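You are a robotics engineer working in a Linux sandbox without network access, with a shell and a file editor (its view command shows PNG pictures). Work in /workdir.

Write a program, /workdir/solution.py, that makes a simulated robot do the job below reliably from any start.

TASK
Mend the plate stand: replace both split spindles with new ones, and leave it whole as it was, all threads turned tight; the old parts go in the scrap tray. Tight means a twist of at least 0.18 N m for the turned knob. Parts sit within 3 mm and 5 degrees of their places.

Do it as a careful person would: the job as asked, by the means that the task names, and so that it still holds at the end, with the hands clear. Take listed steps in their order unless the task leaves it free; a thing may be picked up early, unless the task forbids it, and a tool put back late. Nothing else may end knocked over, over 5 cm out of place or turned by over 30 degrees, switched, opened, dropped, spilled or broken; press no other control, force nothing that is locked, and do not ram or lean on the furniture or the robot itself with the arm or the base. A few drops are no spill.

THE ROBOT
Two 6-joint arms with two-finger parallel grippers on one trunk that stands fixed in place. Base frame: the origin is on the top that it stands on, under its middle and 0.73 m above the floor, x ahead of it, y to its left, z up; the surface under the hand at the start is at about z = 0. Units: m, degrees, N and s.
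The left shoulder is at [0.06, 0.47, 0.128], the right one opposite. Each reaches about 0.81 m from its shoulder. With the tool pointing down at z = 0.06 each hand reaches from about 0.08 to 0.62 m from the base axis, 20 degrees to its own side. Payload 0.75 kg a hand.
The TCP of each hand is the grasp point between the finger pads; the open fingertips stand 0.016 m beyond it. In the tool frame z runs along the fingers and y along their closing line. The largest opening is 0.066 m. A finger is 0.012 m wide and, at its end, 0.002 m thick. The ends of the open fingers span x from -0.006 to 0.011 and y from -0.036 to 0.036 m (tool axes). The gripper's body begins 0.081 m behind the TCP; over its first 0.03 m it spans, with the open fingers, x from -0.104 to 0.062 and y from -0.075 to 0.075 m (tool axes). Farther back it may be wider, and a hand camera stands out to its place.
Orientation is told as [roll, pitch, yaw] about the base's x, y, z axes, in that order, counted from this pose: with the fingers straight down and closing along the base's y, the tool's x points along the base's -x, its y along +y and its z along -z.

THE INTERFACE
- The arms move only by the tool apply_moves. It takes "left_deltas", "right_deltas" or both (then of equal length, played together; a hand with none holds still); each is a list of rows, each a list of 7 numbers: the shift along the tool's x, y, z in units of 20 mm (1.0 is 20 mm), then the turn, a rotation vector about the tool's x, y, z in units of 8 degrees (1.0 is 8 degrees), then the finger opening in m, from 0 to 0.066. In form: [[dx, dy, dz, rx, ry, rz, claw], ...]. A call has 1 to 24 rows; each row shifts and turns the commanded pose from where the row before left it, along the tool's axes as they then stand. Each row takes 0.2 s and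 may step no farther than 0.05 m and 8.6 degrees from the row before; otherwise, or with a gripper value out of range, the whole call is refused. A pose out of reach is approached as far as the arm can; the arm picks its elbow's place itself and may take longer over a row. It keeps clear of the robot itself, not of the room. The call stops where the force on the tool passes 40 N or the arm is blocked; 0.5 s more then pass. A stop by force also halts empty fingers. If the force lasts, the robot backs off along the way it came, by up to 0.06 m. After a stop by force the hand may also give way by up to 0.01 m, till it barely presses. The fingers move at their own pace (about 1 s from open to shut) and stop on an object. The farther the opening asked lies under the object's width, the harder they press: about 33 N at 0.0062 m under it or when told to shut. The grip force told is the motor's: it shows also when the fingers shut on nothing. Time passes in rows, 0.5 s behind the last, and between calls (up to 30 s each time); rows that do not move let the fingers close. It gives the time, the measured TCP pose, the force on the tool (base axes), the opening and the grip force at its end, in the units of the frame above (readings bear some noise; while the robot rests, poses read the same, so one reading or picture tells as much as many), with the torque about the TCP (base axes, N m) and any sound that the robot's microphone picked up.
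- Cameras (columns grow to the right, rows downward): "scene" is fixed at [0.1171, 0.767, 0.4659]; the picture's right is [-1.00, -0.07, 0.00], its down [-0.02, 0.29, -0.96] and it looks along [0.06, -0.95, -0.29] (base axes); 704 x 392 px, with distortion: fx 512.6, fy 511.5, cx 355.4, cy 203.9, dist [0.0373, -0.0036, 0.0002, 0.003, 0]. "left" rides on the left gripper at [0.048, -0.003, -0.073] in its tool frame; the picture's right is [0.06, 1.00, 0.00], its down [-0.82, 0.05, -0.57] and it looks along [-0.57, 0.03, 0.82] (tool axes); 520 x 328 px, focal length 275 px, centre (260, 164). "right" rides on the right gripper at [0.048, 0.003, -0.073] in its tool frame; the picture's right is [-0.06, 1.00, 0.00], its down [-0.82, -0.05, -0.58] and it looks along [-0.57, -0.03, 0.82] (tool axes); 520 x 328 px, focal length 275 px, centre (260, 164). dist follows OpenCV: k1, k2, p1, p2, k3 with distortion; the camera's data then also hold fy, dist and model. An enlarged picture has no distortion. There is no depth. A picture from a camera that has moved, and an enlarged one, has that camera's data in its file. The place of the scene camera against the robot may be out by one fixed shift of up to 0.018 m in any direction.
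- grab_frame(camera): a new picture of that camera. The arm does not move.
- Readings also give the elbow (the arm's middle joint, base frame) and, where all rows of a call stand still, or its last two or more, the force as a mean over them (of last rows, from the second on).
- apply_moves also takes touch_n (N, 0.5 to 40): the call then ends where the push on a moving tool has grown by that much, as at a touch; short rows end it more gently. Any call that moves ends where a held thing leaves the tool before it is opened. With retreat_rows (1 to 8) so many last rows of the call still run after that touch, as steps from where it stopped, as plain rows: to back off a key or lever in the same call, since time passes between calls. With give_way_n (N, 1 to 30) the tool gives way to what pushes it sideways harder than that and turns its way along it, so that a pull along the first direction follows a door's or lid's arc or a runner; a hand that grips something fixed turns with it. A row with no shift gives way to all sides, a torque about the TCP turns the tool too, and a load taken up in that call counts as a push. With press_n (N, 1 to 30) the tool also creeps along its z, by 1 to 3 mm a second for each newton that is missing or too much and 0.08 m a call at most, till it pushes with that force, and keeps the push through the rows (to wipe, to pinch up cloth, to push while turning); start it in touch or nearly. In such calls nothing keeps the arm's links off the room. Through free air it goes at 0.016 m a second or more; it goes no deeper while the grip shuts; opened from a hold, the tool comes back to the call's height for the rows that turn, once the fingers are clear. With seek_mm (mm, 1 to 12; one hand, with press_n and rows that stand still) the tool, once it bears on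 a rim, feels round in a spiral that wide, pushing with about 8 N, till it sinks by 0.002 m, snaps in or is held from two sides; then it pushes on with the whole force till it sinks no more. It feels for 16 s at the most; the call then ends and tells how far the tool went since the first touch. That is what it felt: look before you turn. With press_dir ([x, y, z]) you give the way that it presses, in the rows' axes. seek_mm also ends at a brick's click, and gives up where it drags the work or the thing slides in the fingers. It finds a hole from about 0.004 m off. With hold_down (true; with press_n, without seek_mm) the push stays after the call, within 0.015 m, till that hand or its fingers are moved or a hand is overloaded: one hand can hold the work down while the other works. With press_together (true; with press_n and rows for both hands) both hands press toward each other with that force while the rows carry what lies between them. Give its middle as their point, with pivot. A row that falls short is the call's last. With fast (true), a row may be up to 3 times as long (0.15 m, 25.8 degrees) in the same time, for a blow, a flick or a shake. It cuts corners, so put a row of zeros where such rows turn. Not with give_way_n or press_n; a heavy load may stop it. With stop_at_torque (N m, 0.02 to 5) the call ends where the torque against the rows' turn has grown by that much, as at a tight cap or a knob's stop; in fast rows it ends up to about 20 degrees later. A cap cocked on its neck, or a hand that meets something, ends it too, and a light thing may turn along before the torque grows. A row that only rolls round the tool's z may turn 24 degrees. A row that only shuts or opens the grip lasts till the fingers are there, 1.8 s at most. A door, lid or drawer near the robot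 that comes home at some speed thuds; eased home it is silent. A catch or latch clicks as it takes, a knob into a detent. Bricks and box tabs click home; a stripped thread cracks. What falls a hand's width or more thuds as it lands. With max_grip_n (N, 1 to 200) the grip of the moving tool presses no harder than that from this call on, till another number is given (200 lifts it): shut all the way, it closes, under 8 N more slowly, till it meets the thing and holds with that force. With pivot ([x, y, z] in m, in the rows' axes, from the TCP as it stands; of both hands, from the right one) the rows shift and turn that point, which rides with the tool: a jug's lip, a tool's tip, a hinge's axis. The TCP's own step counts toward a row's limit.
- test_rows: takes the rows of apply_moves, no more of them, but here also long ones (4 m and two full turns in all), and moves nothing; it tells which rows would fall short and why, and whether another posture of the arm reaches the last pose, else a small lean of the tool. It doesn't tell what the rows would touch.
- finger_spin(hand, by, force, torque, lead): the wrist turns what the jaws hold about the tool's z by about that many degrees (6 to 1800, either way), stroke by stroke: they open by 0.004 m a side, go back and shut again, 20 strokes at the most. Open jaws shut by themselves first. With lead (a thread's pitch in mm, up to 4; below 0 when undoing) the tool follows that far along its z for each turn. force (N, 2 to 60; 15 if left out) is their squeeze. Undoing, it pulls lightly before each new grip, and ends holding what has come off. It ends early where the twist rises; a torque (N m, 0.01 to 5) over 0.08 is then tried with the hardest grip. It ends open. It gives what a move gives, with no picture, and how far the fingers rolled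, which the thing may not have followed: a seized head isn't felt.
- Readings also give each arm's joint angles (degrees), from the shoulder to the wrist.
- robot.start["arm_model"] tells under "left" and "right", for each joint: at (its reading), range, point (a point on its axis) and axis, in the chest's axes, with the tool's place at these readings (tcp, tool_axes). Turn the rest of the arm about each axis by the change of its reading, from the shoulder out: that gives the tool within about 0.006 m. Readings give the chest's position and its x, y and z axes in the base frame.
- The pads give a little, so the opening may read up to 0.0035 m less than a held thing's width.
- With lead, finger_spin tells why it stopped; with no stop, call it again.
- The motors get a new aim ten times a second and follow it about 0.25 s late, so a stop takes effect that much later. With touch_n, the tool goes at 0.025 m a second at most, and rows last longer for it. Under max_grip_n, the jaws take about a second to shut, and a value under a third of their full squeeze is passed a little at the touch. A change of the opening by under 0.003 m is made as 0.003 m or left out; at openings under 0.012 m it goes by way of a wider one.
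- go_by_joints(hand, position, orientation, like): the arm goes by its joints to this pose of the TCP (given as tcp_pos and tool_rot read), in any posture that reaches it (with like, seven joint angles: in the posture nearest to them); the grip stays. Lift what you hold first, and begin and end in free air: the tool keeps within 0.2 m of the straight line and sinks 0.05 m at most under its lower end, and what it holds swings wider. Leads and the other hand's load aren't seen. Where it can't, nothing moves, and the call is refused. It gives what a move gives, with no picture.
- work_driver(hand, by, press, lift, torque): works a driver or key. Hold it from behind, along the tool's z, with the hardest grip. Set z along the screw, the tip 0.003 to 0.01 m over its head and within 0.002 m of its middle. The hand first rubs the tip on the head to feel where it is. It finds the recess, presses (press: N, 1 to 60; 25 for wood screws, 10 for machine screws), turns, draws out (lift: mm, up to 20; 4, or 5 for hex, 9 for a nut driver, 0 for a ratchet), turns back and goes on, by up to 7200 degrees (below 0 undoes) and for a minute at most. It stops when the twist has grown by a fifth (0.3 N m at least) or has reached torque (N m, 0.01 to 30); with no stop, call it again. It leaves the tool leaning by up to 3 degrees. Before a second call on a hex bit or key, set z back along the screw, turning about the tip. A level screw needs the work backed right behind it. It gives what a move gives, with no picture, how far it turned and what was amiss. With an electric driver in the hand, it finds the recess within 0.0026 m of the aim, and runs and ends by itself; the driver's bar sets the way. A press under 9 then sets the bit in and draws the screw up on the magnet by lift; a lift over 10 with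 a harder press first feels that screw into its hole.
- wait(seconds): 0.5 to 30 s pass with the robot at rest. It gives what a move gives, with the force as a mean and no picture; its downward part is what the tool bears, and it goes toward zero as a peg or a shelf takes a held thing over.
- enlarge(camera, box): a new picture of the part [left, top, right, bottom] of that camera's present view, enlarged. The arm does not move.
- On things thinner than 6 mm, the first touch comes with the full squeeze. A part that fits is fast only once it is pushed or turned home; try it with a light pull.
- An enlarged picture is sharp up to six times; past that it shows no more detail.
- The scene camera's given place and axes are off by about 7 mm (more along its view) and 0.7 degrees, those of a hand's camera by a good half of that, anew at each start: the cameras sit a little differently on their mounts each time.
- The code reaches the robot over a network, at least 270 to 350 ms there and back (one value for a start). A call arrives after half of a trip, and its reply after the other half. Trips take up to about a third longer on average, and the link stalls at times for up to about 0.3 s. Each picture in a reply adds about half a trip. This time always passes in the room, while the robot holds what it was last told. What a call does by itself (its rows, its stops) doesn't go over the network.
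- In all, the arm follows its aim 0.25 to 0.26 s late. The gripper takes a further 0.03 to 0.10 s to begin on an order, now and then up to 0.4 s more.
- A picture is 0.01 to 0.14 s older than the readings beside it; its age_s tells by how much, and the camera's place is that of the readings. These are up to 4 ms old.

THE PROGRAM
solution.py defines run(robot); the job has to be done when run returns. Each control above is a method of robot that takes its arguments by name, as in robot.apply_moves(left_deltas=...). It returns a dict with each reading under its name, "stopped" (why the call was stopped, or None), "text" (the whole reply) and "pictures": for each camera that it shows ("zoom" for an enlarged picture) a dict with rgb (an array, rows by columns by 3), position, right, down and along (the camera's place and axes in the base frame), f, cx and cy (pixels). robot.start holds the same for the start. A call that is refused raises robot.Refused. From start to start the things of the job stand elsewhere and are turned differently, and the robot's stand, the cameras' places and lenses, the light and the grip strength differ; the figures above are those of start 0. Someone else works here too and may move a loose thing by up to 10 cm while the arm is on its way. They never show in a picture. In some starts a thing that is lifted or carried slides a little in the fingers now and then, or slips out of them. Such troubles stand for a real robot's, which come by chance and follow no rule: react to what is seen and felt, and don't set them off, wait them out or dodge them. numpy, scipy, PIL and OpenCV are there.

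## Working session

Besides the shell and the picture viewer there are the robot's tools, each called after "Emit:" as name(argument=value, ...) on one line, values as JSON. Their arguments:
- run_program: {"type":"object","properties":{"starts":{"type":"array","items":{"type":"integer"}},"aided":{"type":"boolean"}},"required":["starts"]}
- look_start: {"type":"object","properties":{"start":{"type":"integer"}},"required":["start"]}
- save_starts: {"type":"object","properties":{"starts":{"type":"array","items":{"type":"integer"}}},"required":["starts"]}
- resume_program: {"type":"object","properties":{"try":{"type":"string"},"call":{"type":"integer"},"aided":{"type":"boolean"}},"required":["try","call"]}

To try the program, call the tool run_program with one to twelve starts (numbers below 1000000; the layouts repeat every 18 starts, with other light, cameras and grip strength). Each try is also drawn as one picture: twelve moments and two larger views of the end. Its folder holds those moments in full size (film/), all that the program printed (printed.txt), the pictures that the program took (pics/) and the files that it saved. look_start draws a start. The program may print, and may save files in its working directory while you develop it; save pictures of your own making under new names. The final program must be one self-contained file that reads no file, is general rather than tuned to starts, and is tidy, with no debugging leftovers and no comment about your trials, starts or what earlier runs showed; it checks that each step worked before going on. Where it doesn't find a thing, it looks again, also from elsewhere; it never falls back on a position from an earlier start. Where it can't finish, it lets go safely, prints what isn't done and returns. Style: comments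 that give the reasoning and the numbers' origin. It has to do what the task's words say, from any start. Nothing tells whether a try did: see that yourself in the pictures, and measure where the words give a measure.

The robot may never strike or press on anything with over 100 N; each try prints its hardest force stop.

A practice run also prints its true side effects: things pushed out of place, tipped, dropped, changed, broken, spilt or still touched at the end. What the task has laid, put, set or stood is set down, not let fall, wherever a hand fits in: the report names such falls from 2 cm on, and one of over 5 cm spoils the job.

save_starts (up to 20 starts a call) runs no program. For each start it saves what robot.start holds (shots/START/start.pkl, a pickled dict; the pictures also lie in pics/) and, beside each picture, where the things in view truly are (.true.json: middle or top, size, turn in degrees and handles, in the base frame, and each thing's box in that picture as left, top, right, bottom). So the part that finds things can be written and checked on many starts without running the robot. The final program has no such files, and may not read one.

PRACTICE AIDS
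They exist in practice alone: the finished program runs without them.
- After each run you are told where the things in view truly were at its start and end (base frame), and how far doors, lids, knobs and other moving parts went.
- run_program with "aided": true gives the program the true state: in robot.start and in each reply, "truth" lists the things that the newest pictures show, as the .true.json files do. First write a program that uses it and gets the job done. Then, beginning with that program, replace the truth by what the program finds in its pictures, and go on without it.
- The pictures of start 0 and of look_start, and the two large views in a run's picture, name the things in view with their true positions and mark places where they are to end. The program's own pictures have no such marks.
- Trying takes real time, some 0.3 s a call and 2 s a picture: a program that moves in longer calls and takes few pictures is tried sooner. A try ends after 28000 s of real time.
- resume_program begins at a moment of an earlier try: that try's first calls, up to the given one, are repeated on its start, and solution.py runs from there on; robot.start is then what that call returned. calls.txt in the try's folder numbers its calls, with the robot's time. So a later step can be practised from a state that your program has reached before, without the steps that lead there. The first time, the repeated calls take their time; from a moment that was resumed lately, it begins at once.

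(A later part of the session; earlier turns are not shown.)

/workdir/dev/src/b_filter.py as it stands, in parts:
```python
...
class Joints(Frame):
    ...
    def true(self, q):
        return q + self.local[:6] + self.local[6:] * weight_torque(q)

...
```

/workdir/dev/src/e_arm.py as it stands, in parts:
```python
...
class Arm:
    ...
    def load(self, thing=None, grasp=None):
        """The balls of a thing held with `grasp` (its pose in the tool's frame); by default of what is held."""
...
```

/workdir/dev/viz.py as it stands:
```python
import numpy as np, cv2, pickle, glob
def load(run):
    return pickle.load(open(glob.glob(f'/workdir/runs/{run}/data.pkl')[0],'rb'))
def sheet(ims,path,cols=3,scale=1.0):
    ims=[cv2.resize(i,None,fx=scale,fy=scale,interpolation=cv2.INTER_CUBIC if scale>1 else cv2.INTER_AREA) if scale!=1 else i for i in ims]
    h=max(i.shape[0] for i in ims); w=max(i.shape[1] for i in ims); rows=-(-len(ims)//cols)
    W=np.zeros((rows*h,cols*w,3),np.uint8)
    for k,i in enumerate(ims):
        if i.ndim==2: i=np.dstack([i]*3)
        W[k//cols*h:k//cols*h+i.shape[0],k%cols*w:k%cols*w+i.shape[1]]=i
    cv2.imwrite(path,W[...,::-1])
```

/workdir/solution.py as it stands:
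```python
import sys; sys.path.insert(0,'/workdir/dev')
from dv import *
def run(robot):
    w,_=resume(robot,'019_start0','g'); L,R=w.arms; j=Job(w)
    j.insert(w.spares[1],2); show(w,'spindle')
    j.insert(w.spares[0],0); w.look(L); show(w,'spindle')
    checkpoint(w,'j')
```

```bash
cd /workdir; cat dev/src/f_world.py dev/src/g_job.py; cat dev/dv.py; cat dev/build.py
```

```text
# ---------------------------------------------------------------- the world

ON_TABLE = np.array([1, 1, 0, 0, 0, 1])         # a thing that stands on the table can only slide and turn


class World:
    """The robot, its cameras and the things."""

    def __init__(self, robot):
        self.robot, self.filter, self.rng = robot, Filter(), np.random.default_rng(0)
        self.arms = [Arm(self, name) for name in ("left", "right")]
        self.scene = Frame(self.filter, None, camera_pose(robot.start["pictures"]["scene"]), spread(10, 1))
        self.things = []
        self.stand, self.rail = self.add("plate stand", STAND), self.add("top rail", RAIL)
        self.knobs = [self.add("knob", KNOB) for _ in POST_X]
        self.row = [self.add("spindle", SPINDLE) for _ in HOLE_X]
        self.block, self.tray = self.add("spindle block", BLOCK), self.add("scrap tray", TRAY)
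        self.spares = [self.add("new spindle", SPINDLE) for _ in range(2)]
        self.leaflet = self.add("leaflet", LEAFLET)
        # The camera pole rises from the base's origin and leans back.
        self.pole = np.array([(0, 0, 0.01, 0.045)] + [(-0.35 * z, 0, z, 0.025) for z in np.arange(0.03, 0.7, 0.03)])

    def add(self, name, shape):
        self.things.append(Thing(self.filter, name, **shape))
        return self.things[-1]

    def read(self, reply):
        for arm in self.arms:
            arm.read(reply)

    def check_grips(self):
        for arm in self.arms:
            if arm.held and arm.gap < 0.004:
                thing, arm.held = arm.held, None
                thing.attach(None)
                thing.known = False
                raise Slipped(f"the {thing.name} slipped out of the {arm.name} hand")

    def other(self, arm):
        return self.arms[1 - self.arms.index(arm)]

    def clearance(self, arm, q, gap, load=(), ignore=()):
        """The least room that the arm and its load have at each of the true joint angles `q`."""
        balls = arm.balls(q, gap, load)
        points, radii = balls[..., :3], balls[..., 3]
        room = points[..., 2].copy()
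        low, high = points.reshape(-1, 3).min(0) - 0.1, points.reshape(-1, 3).max(0) + 0.1
        for thing in self.things:
            if thing.known and thing is not arm.held and thing not in ignore:
                corners = apply(thing.T, thing.corners())
                near = ((points > corners.min(0) - 0.1) & (points < corners.max(0) + 0.1)).all(-1)
                room[near] = np.minimum(room[near], thing.distance(points[near]))
        other = self.other(arm)
        obstacles = np.vstack([self.pole, other.balls(other.q_true, other.gap) + [0, 0, 0, 0.015]])
        obstacles = obstacles[((obstacles[:, :3] > low) & (obstacles[:, :3] < high)).all(1)]
        if len(obstacles):
            gaps = np.linalg.norm(points[..., None, :] - obstacles[:, :3], axis=-1) - obstacles[:, 3]
            room = np.minimum(room, gaps.min(-1))
        return (room - radii).min(-1)

    def view(self, arm=None, box=None, picture=None):
        """A picture from an arm's camera or the scene camera, enlarged if a box is given."""
        name = arm.name if arm else "scene"
        if picture is None:
            for each in self.arms:
                each.rest()
        if picture is None and box is None:
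            picture = self.robot.grab_frame(camera=name)["pictures"][name]
        elif picture is None:
            picture = self.robot.enlarge(camera=name, box=[int(b) for b in box])["pictures"]["zoom"]
        view = View(picture, arm.camera if arm else self.scene)
        view.balls = np.vstack([self.pole] + [a.balls(a.q_true, a.gap) for a in self.arms if a is not arm])
        if arm:
            view.mask_fingers(arm.T, arm.gap)
        return view

    def fit(self, view, things):
        return fit_edges(view, [t for t in things if t.known],
                         [t for t in self.things if t.known and t is not self.leaflet], self.rng)

    def look(self, arm=None, box=None):
        view = self.view(arm, box)
        return self.fit(view, [t for t in self.things if t not in (self.leaflet, self.tray)])

    def vantages(self, arm, points, distance, elevation, count=60):
        """Free tool poses from which the arm's camera faces the points, within the given ranges of
        distance (m) and elevation (degrees). Each comes with the camera's place and the share of the
        points that it sees."""
        n, rng, other = 12000, self.rng, self.other(arm)
        bearing = turn(2, rng.uniform(-np.pi, np.pi, n)) @ turn(1, -rng.uniform(*elevation, n) * DEG)
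        # The points go about 15 degrees above the picture's middle, where the fingers leave most free.
        R = (bearing @ turn(1, -np.pi / 2) @ turn(2, rng.uniform(-np.pi, np.pi, n))
             @ turn(1, rng.normal(0, 6 * DEG, n)) @ turn(0, rng.normal(-15 * DEG, 3 * DEG, n)))
        cameras = pose(np.mean(points, 0) + bearing[..., 0] * rng.uniform(*distance, (n, 1)), R)
        tools = cameras @ inv(arm.camera.local)
        free = np.flatnonzero(arm.slack(arm.solve(tools)) > 3 * DEG)[:1200]
        free = free[self.clearance(arm, arm.solve(tools[free]), arm.grip, arm.load()) > 0.025][:count] if len(free) else []
        view = View(dict(rgb=np.zeros((328, 520, 3), np.uint8), f=275, cx=260, cy=164), arm.camera)
        view.mask_fingers(arm.T, arm.grip)
        view.balls = np.vstack([self.pole, other.balls(other.q_true, other.gap)])
        for k in free:
            view.T = cameras[k]
            yield tools[k], cameras[k, :3, 3], view.visible(points, [t for t in self.things if t.known]).mean()


# ------------------------------------------------------------------ the job

def spins(T, count=48):
    """A round thing's pose, turned about its own axis in equal steps."""
    return T @ flat(0, 0, np.arange(count) * 2 * np.pi / count)


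def grasps(height, tilts):
    """Tool poses in a thing's frame, closing along its y on the point `height` mm up its z. The pads'
    middle lies 2 mm along the tool's x from the TCP, and a little beyond it they hold best."""
    return tool_pose(height * MM * Z, 0, np.array(tilts) * DEG) @ pose((-2 * MM, 0, -3 * MM))


NUDGED = spread(0.7, 0.3) * ON_TABLE                # what a touch may do to a light thing on the table
SHIFTED = spread((1, 0.3, 1), (0.7, 3, 0.7))        # and to a thing in the fingers, in the tool's axes


class Job:
    def __init__(self, world):
        self.world, self.arms, self.stand = world, world.arms, world.stand

    # ---- planning

    def merit(self, arm, tools, gap, ignore, lift=0.04):
        """How well the arm can work at these tool poses and come down to them, in m of clearance.
        A stretched elbow or wrist turns the motors' scatter into millimetres, so it counts against."""
        q = np.nan_to_num(arm.solve(tools))
        room = np.minimum(arm.room(tools, gap, ignore=ignore), arm.room(raised(tools, lift), gap, ignore=ignore))
        stretch = np.maximum(0, 80 - q[..., 2] / DEG)**2 / 400 + np.maximum(0, 35 - q[..., 4] / DEG)**2 / 200
        return np.where(room > 2 * MM, np.minimum(room, 14 * MM) - stretch * MM, -1)

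    def choose(self, thing, holds, stations, gap, liking=0, arms=None):
        """The arm and the grasp that suit all stations best, and the pose to use at each.
        A station is a stack of poses of the thing that are all as good as each other."""
        options = []
        for arm in arms or self.arms:
            merits = [self.merit(arm, poses @ holds[:, None], gap, [thing]) for poses in stations]
            best = np.array([m.max(1) for m in merits])
            score = best.min(0) + 0.3 * best.mean(0) + liking
            k = score.argmax()
            options.append((score[k], arm, holds[k], [poses[m[k].argmax()] for poses, m in zip(stations, merits)]))
        score, *choice = max(options, key=lambda o: o[0])
        if score < -0.5:
            raise Trouble(f"no hand can get at the {thing.name}")
        return choice

    def withdraw(self, arm):
        """Take a hand out of the way, high up in front of its own shoulder."""
        side = np.sign(arm.shoulder[1, 3])
        places = np.array([tool_pose((x, side * y, 0.3), 0) for x in (0.22, 0.3) for y in (0.4, 0.46)])
        if min(apart(arm.T, T)[0] for T in places) > 0.03:
            arm.travel(places[np.minimum(arm.room(places, OPEN), 0.06).argmax()])

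    # ---- handling

    def pick(self, arm, thing, at, hold, width):
        """Take the thing, standing as in `at`, with the tool at `hold`; it is `width` across there."""
        world, grasp = self.world, inv(thing.T) @ at @ hold
        self.withdraw(world.other(arm))
        arm.rest(width + 0.016)
        arm.travel(raised(thing.T @ grasp, 0.06))
        world.look(arm)
        arm.line(raised(thing.T @ grasp, 0.032))
        world.look(arm)
        arm.line(thing.T @ grasp, step=0.008)
        arm.settle(thing.T @ grasp, 0.9 * MM, tries=4)
        arm.rest(0)
        if not width - 0.0045 < arm.gap < width + 0.002:
            arm.rest(width + 0.016)
            arm.line(raised(arm.T, 0.05))
            raise Trouble(f"the fingers missed the {thing.name}")
        under = thing.parent
        thing.attach(arm.tool)
        arm.held = thing
        thing.loosen(spread(1, 1.5), arm.T)
        if under:
            under.loosen(NUDGED)

    def release(self, arm, parent, local, sigma):
        thing, arm.held = arm.held, None
        arm.rest(arm.gap + 0.018)
        thing.put(parent, local, sigma)
        arm.line(raised(arm.T, 0.045), step=0.012)

    def watch(self, arm, points, again):
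        """Look from the side at what the arm holds, with the other hand's camera. Best is to look along
        the fingers' closing line, about which the thing may have swung; `again` asks for a new side."""
        world, other = self.world, self.world.other(arm)
        target = points.mean(0)
        if again or not self.watching:
            other.rest(OPEN)
            options = []
            for T, eye, seen in world.vantages(other, points, (0.14, 0.34), (8, 50), 120):
                sight = unit(target - eye)
                score = 2 * seen + abs(sight @ arm.T[:3, 1]) - np.linalg.norm(target - eye) - 0.5 * abs(sight[2])
                score -= sum(0.7 * max(0, sight @ old)**4 for old in self.watching)
                options.append((score, T, sight))
            if not options:
                raise Trouble(f"the {other.name} hand finds no place to look from")
            _, T, sight = max(options, key=lambda o: o[0])
            self.watching.append(sight)
            other.travel(T)
        world.look(other)
        world.look(arm)

    def fit_on(self, arm, seat, entry, points):
        """Lower what the arm holds until it has gone into or over its mate, which it meets `entry` above
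        its seat (a pose on the stand). `points` (the thing's frame) are what has to be in line.
        A landing scatters by about 1 mm and the fits take 1.4 mm, so it may need a few."""
        world, thing, bias = self.world, arm.held, np.zeros(3)

        def over(height):
            return pose(height * Z - bias) @ self.stand.T @ seat @ inv(thing.local)

        def offset():
            return (apply(thing.T, points) - apply(self.stand.T @ seat, points)).mean(0)

        self.watching = []
        arm.line(over(entry + 6 * MM))
        for attempt in range(12):
            thing.loosen(SHIFTED, arm.T)
            self.watch(arm, apply(self.stand.T @ seat, np.r_[points + entry * Z, points + (entry + 0.01) * Z]), attempt % 3 == 2)
            for _ in range(2):
                arm.settle(over(entry + 2.5 * MM), 0.6 * MM, apply(thing.local, points))
                before = offset()
                arm.line(over(entry - 1 * MM), touching=True)
                bias[:2] += 0.3 * (offset() - before)[:2]
                print('   land', attempt, before * 1000, offset() * 1000, arm.force)
                arm.line(over(entry - 5 * MM), step=0.002, touching=True)
                print('   down', offset() * 1000, arm.force)
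                self.stand.loosen(NUDGED)
                if offset()[2] < entry - 2.5 * MM:
                    return
                arm.line(over(entry + 5 * MM), touching=True)
                break
        raise Trouble(f"the {thing.name} does not go into its place")

    # ---- the steps

    def insert(self, spindle, hole):
        seat = pose(np.array([HOLE_X[hole], ROW_Y, SEAT_Z]) * MM)
        tilts = np.arange(-55, 56, 5)
        arm, hold, (at, goal) = self.choose(spindle, grasps(128, tilts), [spins(spindle.T), spins(self.stand.T @ seat)],
                                            0.029, -abs(tilts) * 0.03 * MM)
        print(arm.name, np.degrees(angle(hold[:3, 2], -Z)), arm.solve(at @ hold) / DEG, arm.solve(goal @ hold) / DEG)
        seat = inv(self.stand.T) @ goal @ inv(at) @ spindle.T
        self.pick(arm, spindle, at, hold, 0.013)
        arm.line(raised(arm.T, 0.03), step=0.006)
        arm.travel(raised(self.stand.T @ seat, 0.04) @ inv(spindle.local))
        self.world.look(arm)
        self.fit_on(arm, seat, (BASE_Z - SEAT_Z) * MM, np.array([[0, 0, 0], [0, 0, 0], [0, 0, 0], [0, 0, 0.1]]))
        arm.line(self.stand.T @ seat @ inv(spindle.local), step=0.003, touching=True)
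        print('   home', (inv(self.stand.T @ seat) @ spindle.T)[:3, 3] * 1000, arm.force)
        self.release(arm, self.stand, seat, spread(0.3, 0.3))
"""dev-only helpers"""
from core import *
import pickle,time,glob
np.set_printoptions(precision=2,suppress=True,linewidth=170)
from viz import sheet
def draw(v,u,sc=2,col=(0,255,0),im=None):
    if im is None:
        im=cv2.resize(v.rgb,None,fx=sc,fy=sc,interpolation=cv2.INTER_CUBIC)
        m=cv2.resize(v.mask,None,fx=sc,fy=sc,interpolation=cv2.INTER_NEAREST); c,_=cv2.findContours(m,cv2.RETR_LIST,cv2.CHAIN_APPROX_SIMPLE); cv2.drawContours(im,c,-1,(0,0,255),1)
    for x in u: cv2.circle(im,tuple(np.round(((x+.5)*sc-.5)*4).astype(int).tolist()),3,col,-1,cv2.LINE_AA,2)
    return im
class Fake:
    def __init__(s,st): s.start=st
def tr(truth,name): return [t for t in truth if t['name']==name and 'centre' in t]
def from_truth(w,truth):
    """start guesses from the truth"""
    def T(t): return flat(*t['centre'][:2],t['yaw']*DEG)
    for name,th in(('plate stand',w.stand),('spindle block',w.block),('scrap tray',w.tray),('plate stand leaflet',w.leaflet)):
        if tr(truth,name) and not th.known:
            t=tr(truth,name)[0]; th.put(None,T(t),spread(1,.5)*ON_TABLE)
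            if th is w.stand:
                w.rail.put(th,pose((0,ROW_Y*MM,RAIL_Z*MM)),spread(.3,.1))
                for k,x in zip(w.knobs,POST_X): k.put(th,pose(np.array([x,ROW_Y,KNOB_Z])*MM),spread(.3,.2))
                for k,x in zip(w.row,HOLE_X): k.put(th,pose(np.array([x,ROW_Y,SEAT_Z])*MM),spread(.3,.2))
            if th is w.block:
                for k,y in zip(w.spares,(-26,26)): k.put(th,pose(np.array([0,y,8])*MM),spread(.5,(1,1,0)))
import os,re
class Spy:
    """logs the calls, counts them"""
    def __init__(s,robot,n=0): s.r=robot; s.n=n; s.start=robot.start; s.Refused=robot.Refused; s.loud=False; s.truth=None; s.pics=[]
    def __getattr__(s,name):
        if name.startswith('__'): raise AttributeError(name)
        f=getattr(s.r,name)
        def g(**k):
            s.n+=1; r=f(**k)
            if r.get('truth'): s.truth=r['truth']
            extra=[l for l in r['text'].split('\n') if l and not any(l.startswith(x) for x in('stops so far','time_s','left_','right_','chest','left joints','right joints'))]
            if name not in('grab_frame','enlarge'):
                h=k.get('hand') or('left' if 'left_deltas' in k else 'right')
                if s.loud or r.get('stopped') or extra:
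                    o={a:b for a,b in k.items() if 'deltas' not in a and a!='hand'}
                    print(f"   #{s.n} {r.get('time_s')} {name} {h} {o or ''}",r.get(h+'_tcp_pos'),r.get(h+'_tool_rot'),'F',r.get(h+'_ft_force'),r.get(h+'_ft_torque'),'gap',r.get(h+'_finger_gap'),r.get(h+'_grip_force'),r.get('stopped') or '',extra or '',flush=True)
            return r
        return g
def checkpoint(w,name,**more):
    r=w.robot; w.robot=None
    for a in w.arms: a.robot=None
    pickle.dump((w,r.n,more),open(f'ck_{name}.pkl','wb')); print('checkpoint',name,'call',r.n)
    w.robot=r
    for a in w.arms: a.robot=r
def resume(robot,run,name):
    w,n,more=pickle.load(open(f'/workdir/runs/{run}/ck_{name}.pkl','rb')); w.robot=Spy(robot,n)
    for a in w.arms: a.robot=w.robot
    return w,more
SHOTS=[]
def shot(w,a,things=None,box=None,tag='',fit=True):
    v=w.view(a,box); th=things or [t for t in w.things if t is not w.leaflet and t.known]
    T0=inv(w.stand.T)@v.T; P=np.array([0,-.045,.1])
    if fit:
        r=w.fit(v,th); T1=inv(w.stand.T)@v.T
        print(f'#{w.robot.n} pic',tag,a.name if a else 'scene','shift',(apply(inv(T0),P)-apply(inv(T1),P))*1000,'sur %.1f'%getattr(v,'surprise',0),' '.join(f'{t.name[:7]}:{n}/{s:.2f}' for t,(n,s) in r.items() if n>15 and (s<.7 or t is w.stand or t.parent is not w.stand)),flush=True)
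    im=draw(v,v.edges(th,[t for t in w.things if t.known and t is not w.leaflet])[1],sc=2 if a else 1.5); cv2.putText(im,f'{w.robot.n} {tag}',(5,20),0,.7,(255,255,0),2)
    cv2.imwrite(f'o{w.robot.n:03d}.jpg',im[...,::-1])
    pickle.dump(dict(rgb=v.rgb,f=v.f,centre=v.centre,T=v.T,things=[(t.name,t.T) for t in w.things],tool=a.T if a else None,gap=a.gap if a else None),open(f'v{w.robot.n:03d}.pkl','wb'))
    return v
def lookat(cam,target,yaw,off=18):
    d=unit(np.array(target)-cam); x=-np.array([np.cos(yaw),np.sin(yaw),0]); y=unit(np.cross(d,x)); x=np.cross(y,d)
    R=np.column_stack([x,y,d])@turn(1,(35-off)*DEG)
    return pose(cam-R@[0.048,0,-0.073],R)
def zoombox(w,a,pts,pad=12):
    v=View(dict(rgb=np.zeros((328,520,3),np.uint8),f=274.9,cx=260,cy=164),a.camera); u=v.pixels(pts); lo,hi=u.min(0)-pad,u.max(0)+pad
    return [*np.clip(lo,0,[520,328]),*np.clip(hi,0,[520,328])]
def begin(robot):
    w=World(Spy(robot)); st=robot.start; from_truth(w,st['truth'])
    for a in w.arms: print('mount',calibrate_camera(w.view(a,picture=st['pictures'][a.name]),a.tool,a.gap))
    return w
def err(a,T): 
    D=inv(T)@a.T; return (a.T[:3,3]-T[:3,3])*1000,rotvec(T[:3,:3].T@a.T[:3,:3])/DEG
def roll(a,deg,step=22,rise=0,**k):
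    n=int(np.ceil(abs(deg)/step)); rows=[[0,0,-rise/.02/n,0,0,deg/n/8,a.grip]]*n
    a.call('apply_moves',**{a.name+'_deltas':rows},**k); a.command=inverse(forward(a.command)@pose((0,0,-rise),turn(2,deg*DEG))); a.aim=a.q
    if a.lost: a.anchor()
def hold(a,t,sig):
    t.attach(a.tool); t.loosen(sig); a.held=t
def drop(a,parent,sig):
    a.held.attach(parent); a.held.loosen(sig); a.held=None
def show(w,name):
    for t in tr(w.robot.truth,name): print('   truth',name,t['centre'],t['yaw'],t['tilt'],t['foot_top_z'])
def rect(path,idx,xy=(0,0),z=(-3,38),r=18,s=14,prof=None):
    d=pickle.load(open(path,'rb')); T=d['things'][idx][1]@pose(np.array([*xy,0])*MM); C=d['T']; e=apply(inv(T),C[:3,3]); u=unit(np.cross(Z,e))
    rr,zz=np.meshgrid(np.arange(-r,r,1/s),np.arange(z[1],z[0],-1/s)); P=apply(inv(C)@T,(rr[...,None]*u+zz[...,None]*Z)*MM); m=(P[...,:2]/P[...,2:]*d['f']+d['centre']).astype(np.float32)
    im=cv2.remap(d['rgb'],m[...,0],m[...,1],cv2.INTER_CUBIC); im=np.clip(255*(im/255.)**.7,0,255).astype(np.uint8)
    print('elev',np.degrees(np.arctan2(e[2]-np.mean(z)*MM,np.hypot(*e[:2]))),'dist',np.linalg.norm(e))
    for k in range(int(np.ceil(z[0]/5))*5,z[1],5):
        y=int((z[1]-k)*s); cv2.line(im,(0,y),(12,y),(255,0,0),1); cv2.putText(im,str(k),(14,y+4),0,.4,(255,0,0))
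    for k in range(-15,16,5):
        x=int((k+r)*s); cv2.line(im,(x,0),(x,10),(255,0,0),1)
    if prof is not None:
        for sg in(-1,1): cv2.polylines(im,[np.array([[(sg*a+r)*s,(z[1]-b)*s] for a,b in prof]).round().astype(np.int32)],False,(0,255,0),1)
    return im
def reshape(w):
    for t in w.things:
        sh={'plate stand':STAND,'top rail':RAIL,'knob':KNOB,'spindle':SPINDLE,'new spindle':SPINDLE,'spindle block':BLOCK,'scrap tray':TRAY,'leaflet':LEAFLET}[t.name]
        n=Thing(Filter(),t.name,**sh)
        for k in('boxes','lathes','hulls','lo','hi'): setattr(t,k,getattr(n,k))
_resume=resume
def resume(robot,run,name):
    w,m=_resume(robot,run,name); reshape(w); return w,m
def vant(w,a,pts,d,el,f=lambda e:0):
    o=[(s+f(e)-.03*np.linalg.norm(a.solve(T)-a.q_true),s,e,T) for T,e,s in w.vantages(a,pts,d,el)]
    b=max(o,key=lambda x:x[0]); print('vantage',len(o),b[1],b[2],a.solve(b[3])/DEG); return b[3]
def slacken(a,sig,at=(0,0,0)):
    """loosen the held thing about the TCP, in tool axes"""
    t=a.held; A=adjoint(inv(t.local)@pose(at)); t.filter.P[t.k,t.k]+=A@np.diag(sig**2)@A.T
def rel(w,t,ref,pt=(0,0,0)):
    p=apply(t.T,pt); A=t.jacobian()-ref.jacobian(); J=A[:3]+np.cross(A[3:].T,p).T; J=ref.T[:3,:3].T@J
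    return np.sqrt(np.diag(J@w.filter.P@J.T))*1000
def shift(a,v,**k):
    b=forward(a.command); a.command=inverse(pose(v)@b); r=a.call('apply_moves',**{a.name+'_deltas':[a.row(b)]},**k); a.aim=a.q
    if a.lost: a.anchor()
def glide(a,T,pt,hs=(11,8,5.5,3.5,1.5,-.5,-2.5),show=True):
    side=unit(np.cross(Z,T[:3,3]-a.shoulder[:3,3])); goal=apply(T,pt)
    a.line(pose(.022*Z+.006*side)@T); a.line(pose(.014*Z+.003*side)@T,step=.004); out=[]
    for h in hs:
        want=goal+h*MM*Z+side*max(0,h-3)*.25*MM
        shift(a,want-apply(a.T,pt)); e=(apply(a.T,pt)-goal)*1000; out.append([e@side,e@np.cross(side,Z),e[2]])
    out=np.array(out)
    if show: print('tan',out[:,0],'rad',out[:,1],'z',out[-3:,2],'rot',rotvec(a.T[:3,:3]@T[:3,:3].T)/DEG)
_look=World.look
def look(w,arm=None,box=None):
    v=w.view(arm,box); th=[t for t in w.things if t not in(w.leaflet,w.tray) and t.known]; r=w.fit(v,th)
    print(f'#{w.robot.n} pic',arm.name if arm else 'scene','sur %.1f'%getattr(v,'surprise',0),' '.join(f'{t.name[:7]}:{n}/{s:.2f}' for t,(n,s) in r.items() if n>15 and (s<.6 or t is w.stand or t.parent is not w.stand)),flush=True)
    im=draw(v,v.edges(th,[t for t in w.things if t.known and t is not w.leaflet])[1],sc=2 if arm else 1.5); cv2.putText(im,f'{w.robot.n}',(5,20),0,.7,(255,255,0),2)
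    cv2.imwrite(f'o{w.robot.n:03d}.jpg',im[...,::-1])
    pickle.dump(dict(rgb=v.rgb,f=v.f,centre=v.centre,T=v.T,things=[(t.name,t.T) for t in w.things],known=[t.known for t in w.things],mask=v.mask,balls=v.balls,tool=arm.T if arm else None,gap=arm.gap if arm else None),open(f'v{w.robot.n:03d}.pkl','wb'))
    return r
World.look=look
_resume2=resume
def resume(robot,run,name):
    w,m=_resume2(robot,run,name)
    for a in w.arms: a.resting=getattr(a,'resting',False)
    return w,m
import glob,sys
def core(): return ''.join(open(f).read() for f in sorted(glob.glob('/workdir/dev/src/*.py')))
if __name__=='__main__':
    open('/workdir/dev/core.py','w').write(core())
```

View /workdir/start0/pics/000_scene.png

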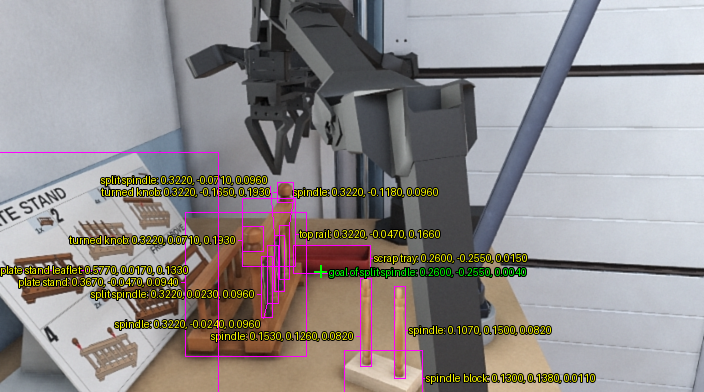

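```bash
cd /workdir; ls runs | tail -5; ls runs/032_start0; cat runs/032_start0/printed.txt | tail -50; cat dev/ov.py; python3 -c "
import json;d=json.load(open('shots/0/pics/000_scene.true.json')) if __import__('os').path.exists('shots/0/pics/000_scene.true.json') else None
print(d)"; ls shots/0 shots/0/pics
```

```text
029_start0
030_start0
031_start0
031_start2
032_start0
calls.txt
ck_j.pkl
film
film.png
o238.jpg
o241.jpg
o248.jpg
o255.jpg
o256.jpg
o276.jpg
o279.jpg
o288.jpg
o295.jpg
o296.jpg
o310.jpg
pics
printed.txt
solution.py
v238.pkl
v241.pkl
v248.pkl
v255.pkl
v256.pkl
v276.pkl
v279.pkl
v288.pkl
v295.pkl
v296.pkl
v310.pkl
left 25.00000000024577 [-70.56  17.94  87.96  -6.    99.35 168.  ] [-59.19  38.35  51.92 -14.34  69.69  34.92]
#238 pic left sur 1.2 new spi:69/0.83 new spi:41/0.80
#241 pic left sur 1.6 knob:24/0.83 spindle:23/0.80 new spi:63/0.86 new spi:64/0.84
#248 pic left sur 2.6 plate s:334/0.79 top rai:30/0.84 knob:25/0.78 new spi:79/0.82
#255 pic right sur 7.3 plate s:656/0.80 top rai:24/0.83 new spi:49/0.80
#256 pic left sur 1.6 plate s:410/0.79 top rai:46/0.86 knob:21/0.80 new spi:65/0.81
   land 0 [ 0.64 -1.11 16.03] [ 0.39 -1.69 16.1 ] [-2.9  4.7  0. ]
   down [-1.41  0.92  5.91] [-1.9  2.9  1. ]
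   home [-0.81 -0.07  0.67] [ 10.1 -15.3   4.7]
   truth spindle [0.107, 0.15, 0.082] -118.0 0 [0.008, 0.156]
   truth spindle [0.325, -0.027, 0.096] -92.0 0 [0.022, 0.17]
   truth spindle [0.323, -0.074, 0.096] 130.0 0 [0.022, 0.17]
   truth spindle [0.322, -0.12, 0.096] -92.0 0 [0.022, 0.17]
left 15.000000000427692 [-72.6    2.02 107.48 -12.57  80.77 -48.76] [ -55.87   24.32   73.19   -7.74   70.08 -150.  ]
#276 pic left sur 1.9 plate s:95/0.76 top rai:38/0.80 spindle:76/0.87 new spi:85/0.68
#279 pic left sur 2.8 plate s:53/0.77 top rai:37/0.84 spindle:76/0.86 new spi:101/0.70
#288 pic left sur 1.7 plate s:296/0.78 top rai:77/0.85 new spi:76/0.75
#295 pic right sur 3.4 plate s:459/0.83 new spi:54/0.86
#296 pic left sur 2.1 plate s:308/0.79 top rai:79/0.84 new spi:76/0.77
   land 0 [-0.12 -0.02 17.06] [ 1.16 -0.12 14.83] [ 1.  -0.5  3.9]
   down [-0.48 -0.16  9.65] [-0.2 -0.8  2.4]
   home [-0.02 -1.39  1.64] [-0.4 -2.5  4.1]
#310 pic left sur 1.7 plate s:374/0.77 top rai:68/0.86 knob:27/0.83
   truth spindle [0.326, 0.02, 0.096] -7.0 0 [0.022, 0.17]
   truth spindle [0.325, -0.027, 0.096] -92.0 0 [0.022, 0.17]
   truth spindle [0.323, -0.074, 0.096] 130.0 0 [0.022, 0.17]
   truth spindle [0.322, -0.12, 0.096] -92.0 0 [0.022, 0.17]
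checkpoint j call 310
import sys,glob,cv2; sys.path.insert(0,'/workdir/dev')
from viz import sheet
run=glob.glob(f'/workdir/runs/{sys.argv[1]}*')[0]; cols=int(sys.argv[2]); sc=float(sys.argv[3]); sel=sys.argv[4:]
f=sorted(glob.glob(run+'/o*.jpg'))
if len(sel)==1 and '-' in sel[0]:
    a,b=map(int,sel[0].split('-')); f=[x for x in f if a<=int(x.split('/')[-1][1:-4].split('_')[0])<=b]
elif sel: f=[x for x in f if x.split('/')[-1][1:-4].lstrip('0') in sel]
ims=[cv2.imread(x)[...,::-1] for x in f]; ims=[cv2.resize(i,None,fx=min(1,1056/i.shape[1],656/i.shape[0]),fy=min(1,1056/i.shape[1],656/i.shape[0]),interpolation=cv2.INTER_AREA) for i in ims]
sheet(ims,'/workdir/pics/s.jpg',cols=cols,scale=sc); print(len(ims))
{'time_s': 0.0, 'things': [{'name': 'plate stand', 'centre': [0.367, -0.047, 0.094], 'size': [0.28, 0.15, 0.188], 'yaw': -90.0, 'tilt': 0, 'foot_top_z': [0.0, 0.188], 'box': [185, 212, 306, 356]}, {'name': 'top rail', 'centre': [0.322, -0.047, 0.166], 'size': [0.27, 0.026, 0.02], 'yaw': -90.0, 'tilt': 0, 'foot_top_z': [0.156, 0.176], 'box': [242, 198, 295, 266]}, {'name': 'spindle', 'centre': [0.107, 0.15, 0.082], 'size': [0.013, 0.013, 0.148], 'yaw': -118.0, 'tilt': 0, 'foot_top_z': [0.008, 0.156], 'box': [394, 286, 405, 378]}, {'name': 'spindle', 'centre': [0.322, -0.024, 0.096], 'size': [0.013, 0.013, 0.148], 'yaw': -90.0, 'tilt': 0, 'foot_top_z': [0.022, 0.17], 'box': [267, 245, 278, 303]}, {'name': 'spindle', 'centre': [0.153, 0.126, 0.082], 'size': [0.013, 0.013, 0.148], 'yaw': -18.0, 'tilt': 0, 'foot_top_z': [0.008, 0.156], 'box': [360, 278, 371, 366]}, {'name': 'spindle', 'centre': [0.322, -0.118, 0.096], 'size': [0.013, 0.013, 0.148], 'yaw': -90.0, 'tilt': 0, 'foot_top_z': [0.022, 0.17], 'box': [279, 225, 289, 279]}, {'name': 'turned knob', 'centre': [0.322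, 0.071, 0.193], 'size': [0.029, 0.029, 0.034], 'yaw': -90.0, 'tilt': 0, 'foot_top_z': [0.176, 0.21], 'box': [242, 226, 263, 251]}, {'name': 'turned knob', 'centre': [0.322, -0.165, 0.193], 'size': [0.029, 0.029, 0.034], 'yaw': -90.0, 'tilt': 0, 'foot_top_z': [0.176, 0.21], 'box': [277, 182, 293, 202]}, {'name': 'split spindle', 'centre': [0.322, 0.023, 0.096], 'size': [0.013, 0.013, 0.148], 'yaw': -90.0, 'tilt': 0, 'foot_top_z': [0.022, 0.17], 'box': [261, 256, 272, 317]}, {'name': 'split spindle', 'centre': [0.322, -0.071, 0.096], 'size': [0.013, 0.013, 0.148], 'yaw': -90.0, 'tilt': 0, 'foot_top_z': [0.022, 0.17], 'box': [274, 235, 284, 291]}, {'name': 'scrap tray', 'top': [0.26, -0.255, 0.004], 'size': [0.079, 0.184], 'yaw': -90.0}, {'name': 'spindle block', 'centre': [0.13, 0.138, 0.011], 'size': [0.05, 0.1, 0.022], 'yaw': -118.0, 'tilt': 0, 'foot_top_z': [0.0, 0.022], 'box': [344, 350, 422, 404]}, {'name': 'scrap tray', 'centre': [0.26, -0.255, 0.015], 'size': [0.085, 0.19, 0.03], 'yaw': -90.0, 'tilt': 0, 'foot_top_z': [0.0, 0.03], 'box': [293, 245, 370, 273]}, {'name': 'plate stand leaflet', 'centre': [0.577, 0.017, 0.133], 'size': [0.42, 0.193, 0.265], 'yaw': -93.0, 'tilt': 0, 'foot_top_z': [0.0, 0.265], 'box': [-17, 152, 218, 411]}]}
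shots/0:
pics
start.pkl

shots/0/pics:
000_left.json
000_left.png
000_left.true.json
000_right.json
000_right.png
000_right.true.json
000_scene.json
000_scene.png
000_scene.true.json
```

```bash
cd /workdir; python3 dev/ov.py 032 2 0.75 288 295 296 310
```

```text
4
```

View /workdir/pics/s.jpg

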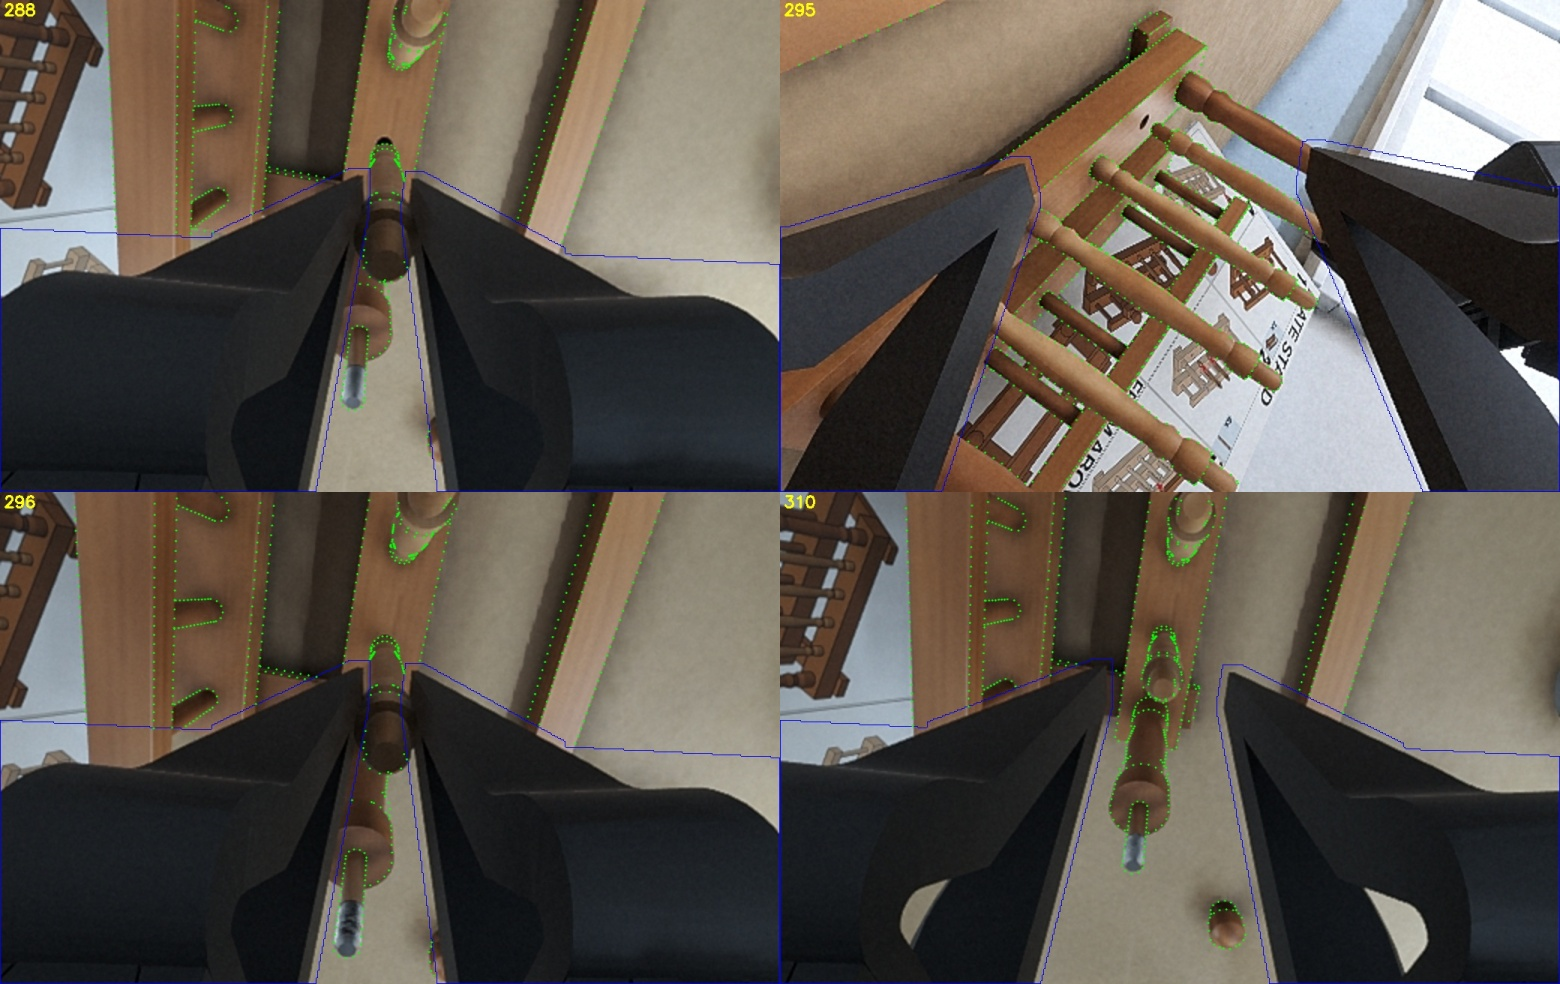

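```bash
cd /workdir; for r in 015 016 017 019; do echo "== $r"; cat runs/${r}_start0/solution.py; done; tail -30 runs/017_start0/printed.txt
```

```text
== 015
import sys; sys.path.insert(0,'/workdir/dev')
from dv import *
def run(robot):
    w,_=resume(robot,'014_start0','s5'); L,R=w.arms; k=w.knobs[0]; k.local=raised(k.local,.0075); w.stand.loosen(spread(2,1)*ON_TABLE)
    hold(L,k,spread((2,2,1),(1,1,0)))
    L.line(raised(L.T,.03),step=.005); shot(w,L,tag='lifted'); show(w,'turned knob'); show(w,'top rail'); print(k.local[:3,3]*1000)
    L.travel(tool_pose((.24,.06,.27),-90*DEG)); shot(w,L)
    for az in((-120,-60),(-170,-120),(-60,-20)):
        T=w.vantage(R,apply(k.T,k.corners()*1.05),(.15,.2),(-8,3),az)
        if T is None: print('no view'); continue
        R.travel(T); shot(w,R); shot(w,R,box=zoombox(w,R,apply(k.T,k.corners()),pad=8),tag='knobzoom',fit=False)
    P=apply(w.stand.T,[[-.118,-.06,.17],[-.118,-.03,.195]])
    T=w.vantage(R,P,(.15,.2),(0,15)); R.travel(T); shot(w,R); shot(w,R,box=zoombox(w,R,P,pad=8),tag='stud',fit=False)
    # park knob
    spot=np.array([.24,.25,0]); yaw=heading(spot-L.shoulder[:3,3]); T=tool_pose(spot+[0,0,.027],yaw)
    L.travel(raised(T,.04)); shot(w,L,fit=False); L.line(raised(T,.003),step=.01); print(k.p*1000)
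    w.robot.loud=True
    for dz in(0,-.002,-.004): L.line(raised(T,dz),touching=True); print(k.p*1000)
    L.fingers(.045); drop(L,None,spread(1,1)); L.anchor(); w.robot.loud=False
    L.line(raised(T,.06)); shot(w,L); show(w,'turned knob'); print(k.p*1000)
    L.travel(tool_pose((.22,.40,.28),0))
    k=w.knobs[1]; yaw=heading(k.p-R.shoulder[:3,3]); G=lambda dz:tool_pose(apply(k.T,[0,0,.027+dz]),yaw+130*DEG*-1)
    R.travel(G(.06)); shot(w,R,tag='above'); R.fingers(.045); R.line(G(.0),step=.008); shot(w,R); print(R.settle(G(0),.0008),R.q/DEG)
    for i in range(11):
        R.fingers(.02); roll(R,-260,rise=.0007)
        if i<10: R.fingers(.04); roll(R,260)
    w.stand.loosen(spread(2,1)*ON_TABLE); k.local=raised(k.local,.007); hold(R,k,spread((2,2,1),(1,1,0)))
    R.line(raised(R.T,.03),step=.005); shot(w,R,tag='lifted'); show(w,'turned knob'); show(w,'top rail'); print(k.local[:3,3]*1000)
    spot=np.array([.14,-.25,0]); yaw=heading(spot-R.shoulder[:3,3]); T=tool_pose(spot+[0,0,.027],yaw)
    R.travel(raised(T,.04)); R.line(raised(T,-.002),step=.01,touching=True); R.fingers(.045); drop(R,None,spread(1,1)); R.anchor()
    R.line(raised(T,.06)); shot(w,R); show(w,'turned knob')
    checkpoint(w,'d')
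== 016
import sys; sys.path.insert(0,'/workdir/dev')
from dv import *
def run(robot):
    w,_=resume(robot,'014_start0','s5'); L,R=w.arms; k=w.knobs[0]; k.local=raised(k.local,.0075); w.stand.loosen(spread(2,1)*ON_TABLE)
    hold(L,k,spread((2,2,1),(1,1,0)))
    L.line(raised(L.T,.03),step=.005); shot(w,L,tag='lifted'); print(k.local[:3,3]*1000)
    spot=np.array([.24,.25,0]); yaw=heading(spot-L.shoulder[:3,3]); T=tool_pose(spot+[0,0,.027],yaw)
    L.travel(raised(T,.04)); shot(w,L,fit=False); L.line(raised(T,.003),step=.01); print(k.p*1000)
    w.robot.loud=True
    for dz in(0,-.002,-.004): L.line(raised(T,dz),touching=True); print(k.p*1000)
    L.fingers(.045); drop(L,None,spread(1,1)); L.anchor(); w.robot.loud=False
    L.line(raised(T,.06)); shot(w,L); show(w,'turned knob'); print(k.p*1000)
    L.travel(tool_pose((.22,.40,.28),0))
    k=w.knobs[1]; yaw=heading(k.p-R.shoulder[:3,3]); G=lambda dz:tool_pose(apply(k.T,[0,0,.027+dz]),yaw+130*DEG*-1)
    R.travel(G(.07)); shot(w,R,tag='above'); R.fingers(.045); R.line(G(.03)); shot(w,R); R.line(G(.0),step=.008); shot(w,R); print(R.settle(G(0),.0008),R.q/DEG)
    for i in range(11):
        R.fingers(.02); roll(R,-260,rise=.0007)
        if i<10: R.fingers(.04); roll(R,260)
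    w.stand.loosen(spread(2,1)*ON_TABLE); k.local=raised(k.local,.007); hold(R,k,spread((2,2,1),(1,1,0)))
    R.line(raised(R.T,.03),step=.005); shot(w,R,tag='lifted'); show(w,'turned knob'); show(w,'top rail'); print(k.local[:3,3]*1000)
    spot=np.array([.14,-.25,0]); yaw=heading(spot-R.shoulder[:3,3]); T=tool_pose(spot+[0,0,.027],yaw)
    R.travel(raised(T,.04)); R.line(raised(T,-.002),step=.01,touching=True); R.fingers(.045); drop(R,None,spread(1,1)); R.anchor()
    R.line(raised(T,.06)); shot(w,R); show(w,'turned knob')
    checkpoint(w,'d')
    # rail with the right hand
    r=w.rail; G=lambda dz:tool_pose(apply(r.T,[0,0,.016+dz]),heading(r.T[:3,0])+np.pi)
    R.travel(G(.07)); shot(w,R,tag='rail'); R.line(G(.03)); shot(w,R); R.line(G(0),step=.008); shot(w,R); T=G(0); print(R.settle(T,.0008,points=[(.1,0,0),(-.1,0,0)]))
    R.fingers(.018); hold(R,r,spread(1,1)); w.robot.loud=True
    R.line(raised(T,.008),step=.004); shot(w,R); show(w,'top rail'); show(w,'spindle'); show(w,'split spindle')
    R.line(raised(T,.045),step=.006); shot(w,R); show(w,'top rail'); show(w,'spindle'); show(w,'split spindle'); print(r.p); w.robot.loud=False
    checkpoint(w,'e')
== 017
import sys; sys.path.insert(0,'/workdir/dev')
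from dv import *
def run(robot):
    w,_=resume(robot,'016_start0','e'); L,R=w.arms; r=w.rail
    for a in w.arms: a.joints.loosen(np.r_[np.ones(6)*.3*DEG,np.zeros(6)])
    w.stand.loosen(spread(2,1)*ON_TABLE); w.tray.loosen(spread(2,1)*ON_TABLE); r.loosen(spread(1,1))
    for k in w.knobs: k.put(None,flat(*k.p[:2],0),spread(2,0)*ON_TABLE)
    shot(w,None); shot(w,R)
    goal=flat(.21,-.03,heading(r.T[:3,0])); T=lambda dz:raised(goal,dz)@inv(r.local)
    R.travel(T(.04)); shot(w,R); R.line(T(.004),step=.01); w.robot.loud=True; R.line(T(-.003),step=.003,touching=True); print(r.p*1000); R.fingers(.04); w.robot.loud=False
    drop(R,None,spread(1,1)); r.put(None,flat(*r.p[:2],heading(r.T[:3,0])),spread(2,1)*ON_TABLE); R.line(raised(R.T,.06)); shot(w,R); show(w,'top rail')
    checkpoint(w,'f')
    for n,i in enumerate((2,0)):
        s=w.row[i]; best=None
        for _ in range(1500):
            t=w.rng.uniform(25,50)*w.rng.choice([-1,1])*DEG; G=tool_pose(apply(s.T,[0,0,.128]),w.rng.uniform(-np.pi,np.pi),t)@pose((-.002,0,-.006))
            c=min(R.room(G,.03,ignore=[s]),R.room(raised(G,.03),.013,ignore=[s]))
            if c<.008: continue
            g=inv(G)@s.T
            for _ in range(12):
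                e=w.rng.choice([-1,1]); inc=7*DEG; Rm=turn(2,e*np.pi/2)@turn(1,np.pi/2-inc)@turn(2,w.rng.uniform(-np.pi,np.pi))
                P=w.tray.T@pose(((-.015,.015)[n],-e*.082,.011),Rm); c2=R.room(P@inv(g),.025,ignore=[s])
                sc=min(c,.02)+min(c2,.012)*2-.01*abs(t)
                if c2>.002 and(best is None or sc>best[0]): best=(sc,G,P,c,c2,t/DEG)
        _,G,P,*info=best; print(info,R.solve(G)/DEG,R.solve(P@inv(inv(G)@s.T))/DEG); g=inv(G)@s.T
        R.fingers(.035); R.travel(s.T@inv(g)@pose((0,0,-.06))); shot(w,R,tag='split'); R.line(s.T@inv(g)@pose((0,0,-.03))); shot(w,R); R.line(s.T@inv(g),step=.008); print(R.settle(s.T@inv(g),.001)); 
        w.robot.loud=True; R.fingers(.004); hold(R,s,spread(1,1.5)); R.line(raised(R.T,.03),step=.005); w.robot.loud=False; w.stand.loosen(spread(1,.5)*ON_TABLE); shot(w,R,tag='pulled'); show(w,'split spindle')
        R.travel(raised(P,.05)@inv(s.local)); shot(w,R,tag='tray'); show(w,'split spindle'); R.line(P@inv(s.local),step=.008); shot(w,R,tag='down'); show(w,'split spindle'); R.fingers(.025); drop(R,None,spread(5,5))
        R.line(raised(R.T,.05)); s.known=False; shot(w,R); show(w,'split spindle')
    R.travel(tool_pose((.22,-.40,.28),0))
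    checkpoint(w,'g')
== 019
import sys; sys.path.insert(0,'/workdir/dev')
from dv import *
def run(robot):
    w,_=resume(robot,'017_start0','f'); L,R=w.arms; r=w.rail
    for n,i in enumerate((2,0)):
        s=w.row[i]; best=None; t0=time.time()
        for _ in range(2000):
            t=w.rng.uniform(15,55)*w.rng.choice([-1,1])*DEG; G=tool_pose(apply(s.T,[0,0,.128]),w.rng.uniform(-np.pi,np.pi),t)@pose((-.002,0,-.004))
            c=min(R.room(G,.028,ignore=[s]),R.room(raised(G,.03),.013,ignore=[s]))
            if c<.005: continue
            g=inv(G)@s.T
            for _ in range(12):
                e=w.rng.choice([-1,1]); inc=w.rng.uniform(4,14)*DEG; Rm=turn(2,e*np.pi/2)@turn(1,np.pi/2-inc)@turn(2,w.rng.uniform(-np.pi,np.pi))
                P=w.tray.T@pose(((-.015,.015)[n],-e*.078,.010),Rm); c2=R.room(P@inv(g),.025,ignore=[s])
                sc=min(c,.015)+min(c2,.015)-.02*inc
                if c2>.002 and(best is None or sc>best[0]): best=(sc,G,P,c,c2,t/DEG,inc/DEG)
        _,G,P,*info=best; print(time.time()-t0,info,R.solve(G)/DEG,R.solve(P@inv(inv(G)@s.T))/DEG); g=inv(G)@s.T
        R.fingers(.028); R.travel(raised(s.T@inv(g),.06)); shot(w,R,tag='split'); R.line(raised(s.T@inv(g),.035)); shot(w,R); R.line(s.T@inv(g),step=.008); print(R.settle(s.T@inv(g),.001)); 
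        w.robot.loud=True; R.fingers(.004); hold(R,s,spread(1,1.5)); R.line(raised(R.T,.03),step=.005); w.robot.loud=False; w.stand.loosen(spread(1,.5)*ON_TABLE); shot(w,R,tag='pulled'); show(w,'split spindle')
        R.travel(raised(P,.05)@inv(s.local)); shot(w,R,tag='tray'); show(w,'split spindle'); R.line(P@inv(s.local),step=.008); shot(w,R,tag='down'); show(w,'split spindle'); R.fingers(.025); drop(R,None,spread(5,5))
        R.line(raised(R.T,.05)); s.known=False; shot(w,R); show(w,'split spindle')
    R.travel(tool_pose((.22,-.40,.28),0))
    checkpoint(w,'g')
#183 pic  scene shift [ 0.23 -0.43  0.82] sur 3.7 plate s:284/0.76 knob:17/0.81 spindle:44/0.84 scrap t:150/0.82 new spi:49/0.85 new spi:49/0.86
#184 pic  right shift [0.73 2.06 0.18] sur 1.1 plate s:140/0.84 top rai:155/0.87
#186 pic  right shift [-1.58  0.38 -0.73] sur 3.2 plate s:25/0.86 top rai:156/0.86 spindle:19/0.85
   #188 364.7 apply_moves right  [0.2089, -0.0278, 0.0145] [-0.7, -2.1, 91.9] F [1.1, -1.7, 14.4] [-0.46, 0.39, 0.13] gap 0.0252 32.4  
[208.67 -28.53   3.11]
   #189 366.0 apply_moves right  [0.2127, -0.0279, 0.015] [-1.1, -2.3, 91.8] F [-0.3, -1.7, -0.6] [0.08, -0.08, 0.1] gap 0.0403 0.0  
#191 pic  right shift [-0.89  0.04 -0.7 ] sur 3.0 plate s:42/0.86 top rai:140/0.87 spindle:39/0.81
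   truth top rail [0.211, -0.03, 0.01] -91.0 0 [0.0, 0.02]
checkpoint f call 191
Traceback (most recent call last):
  File "solution.py", line 25, in run
    _,G,P,*info=best; print(info,R.solve(G)/DEG,R.solve(P@inv(inv(G)@s.T))/DEG); g=inv(G)@s.T
    ^^^^^^^^^^^
TypeError: cannot unpack non-iterable NoneType object
```

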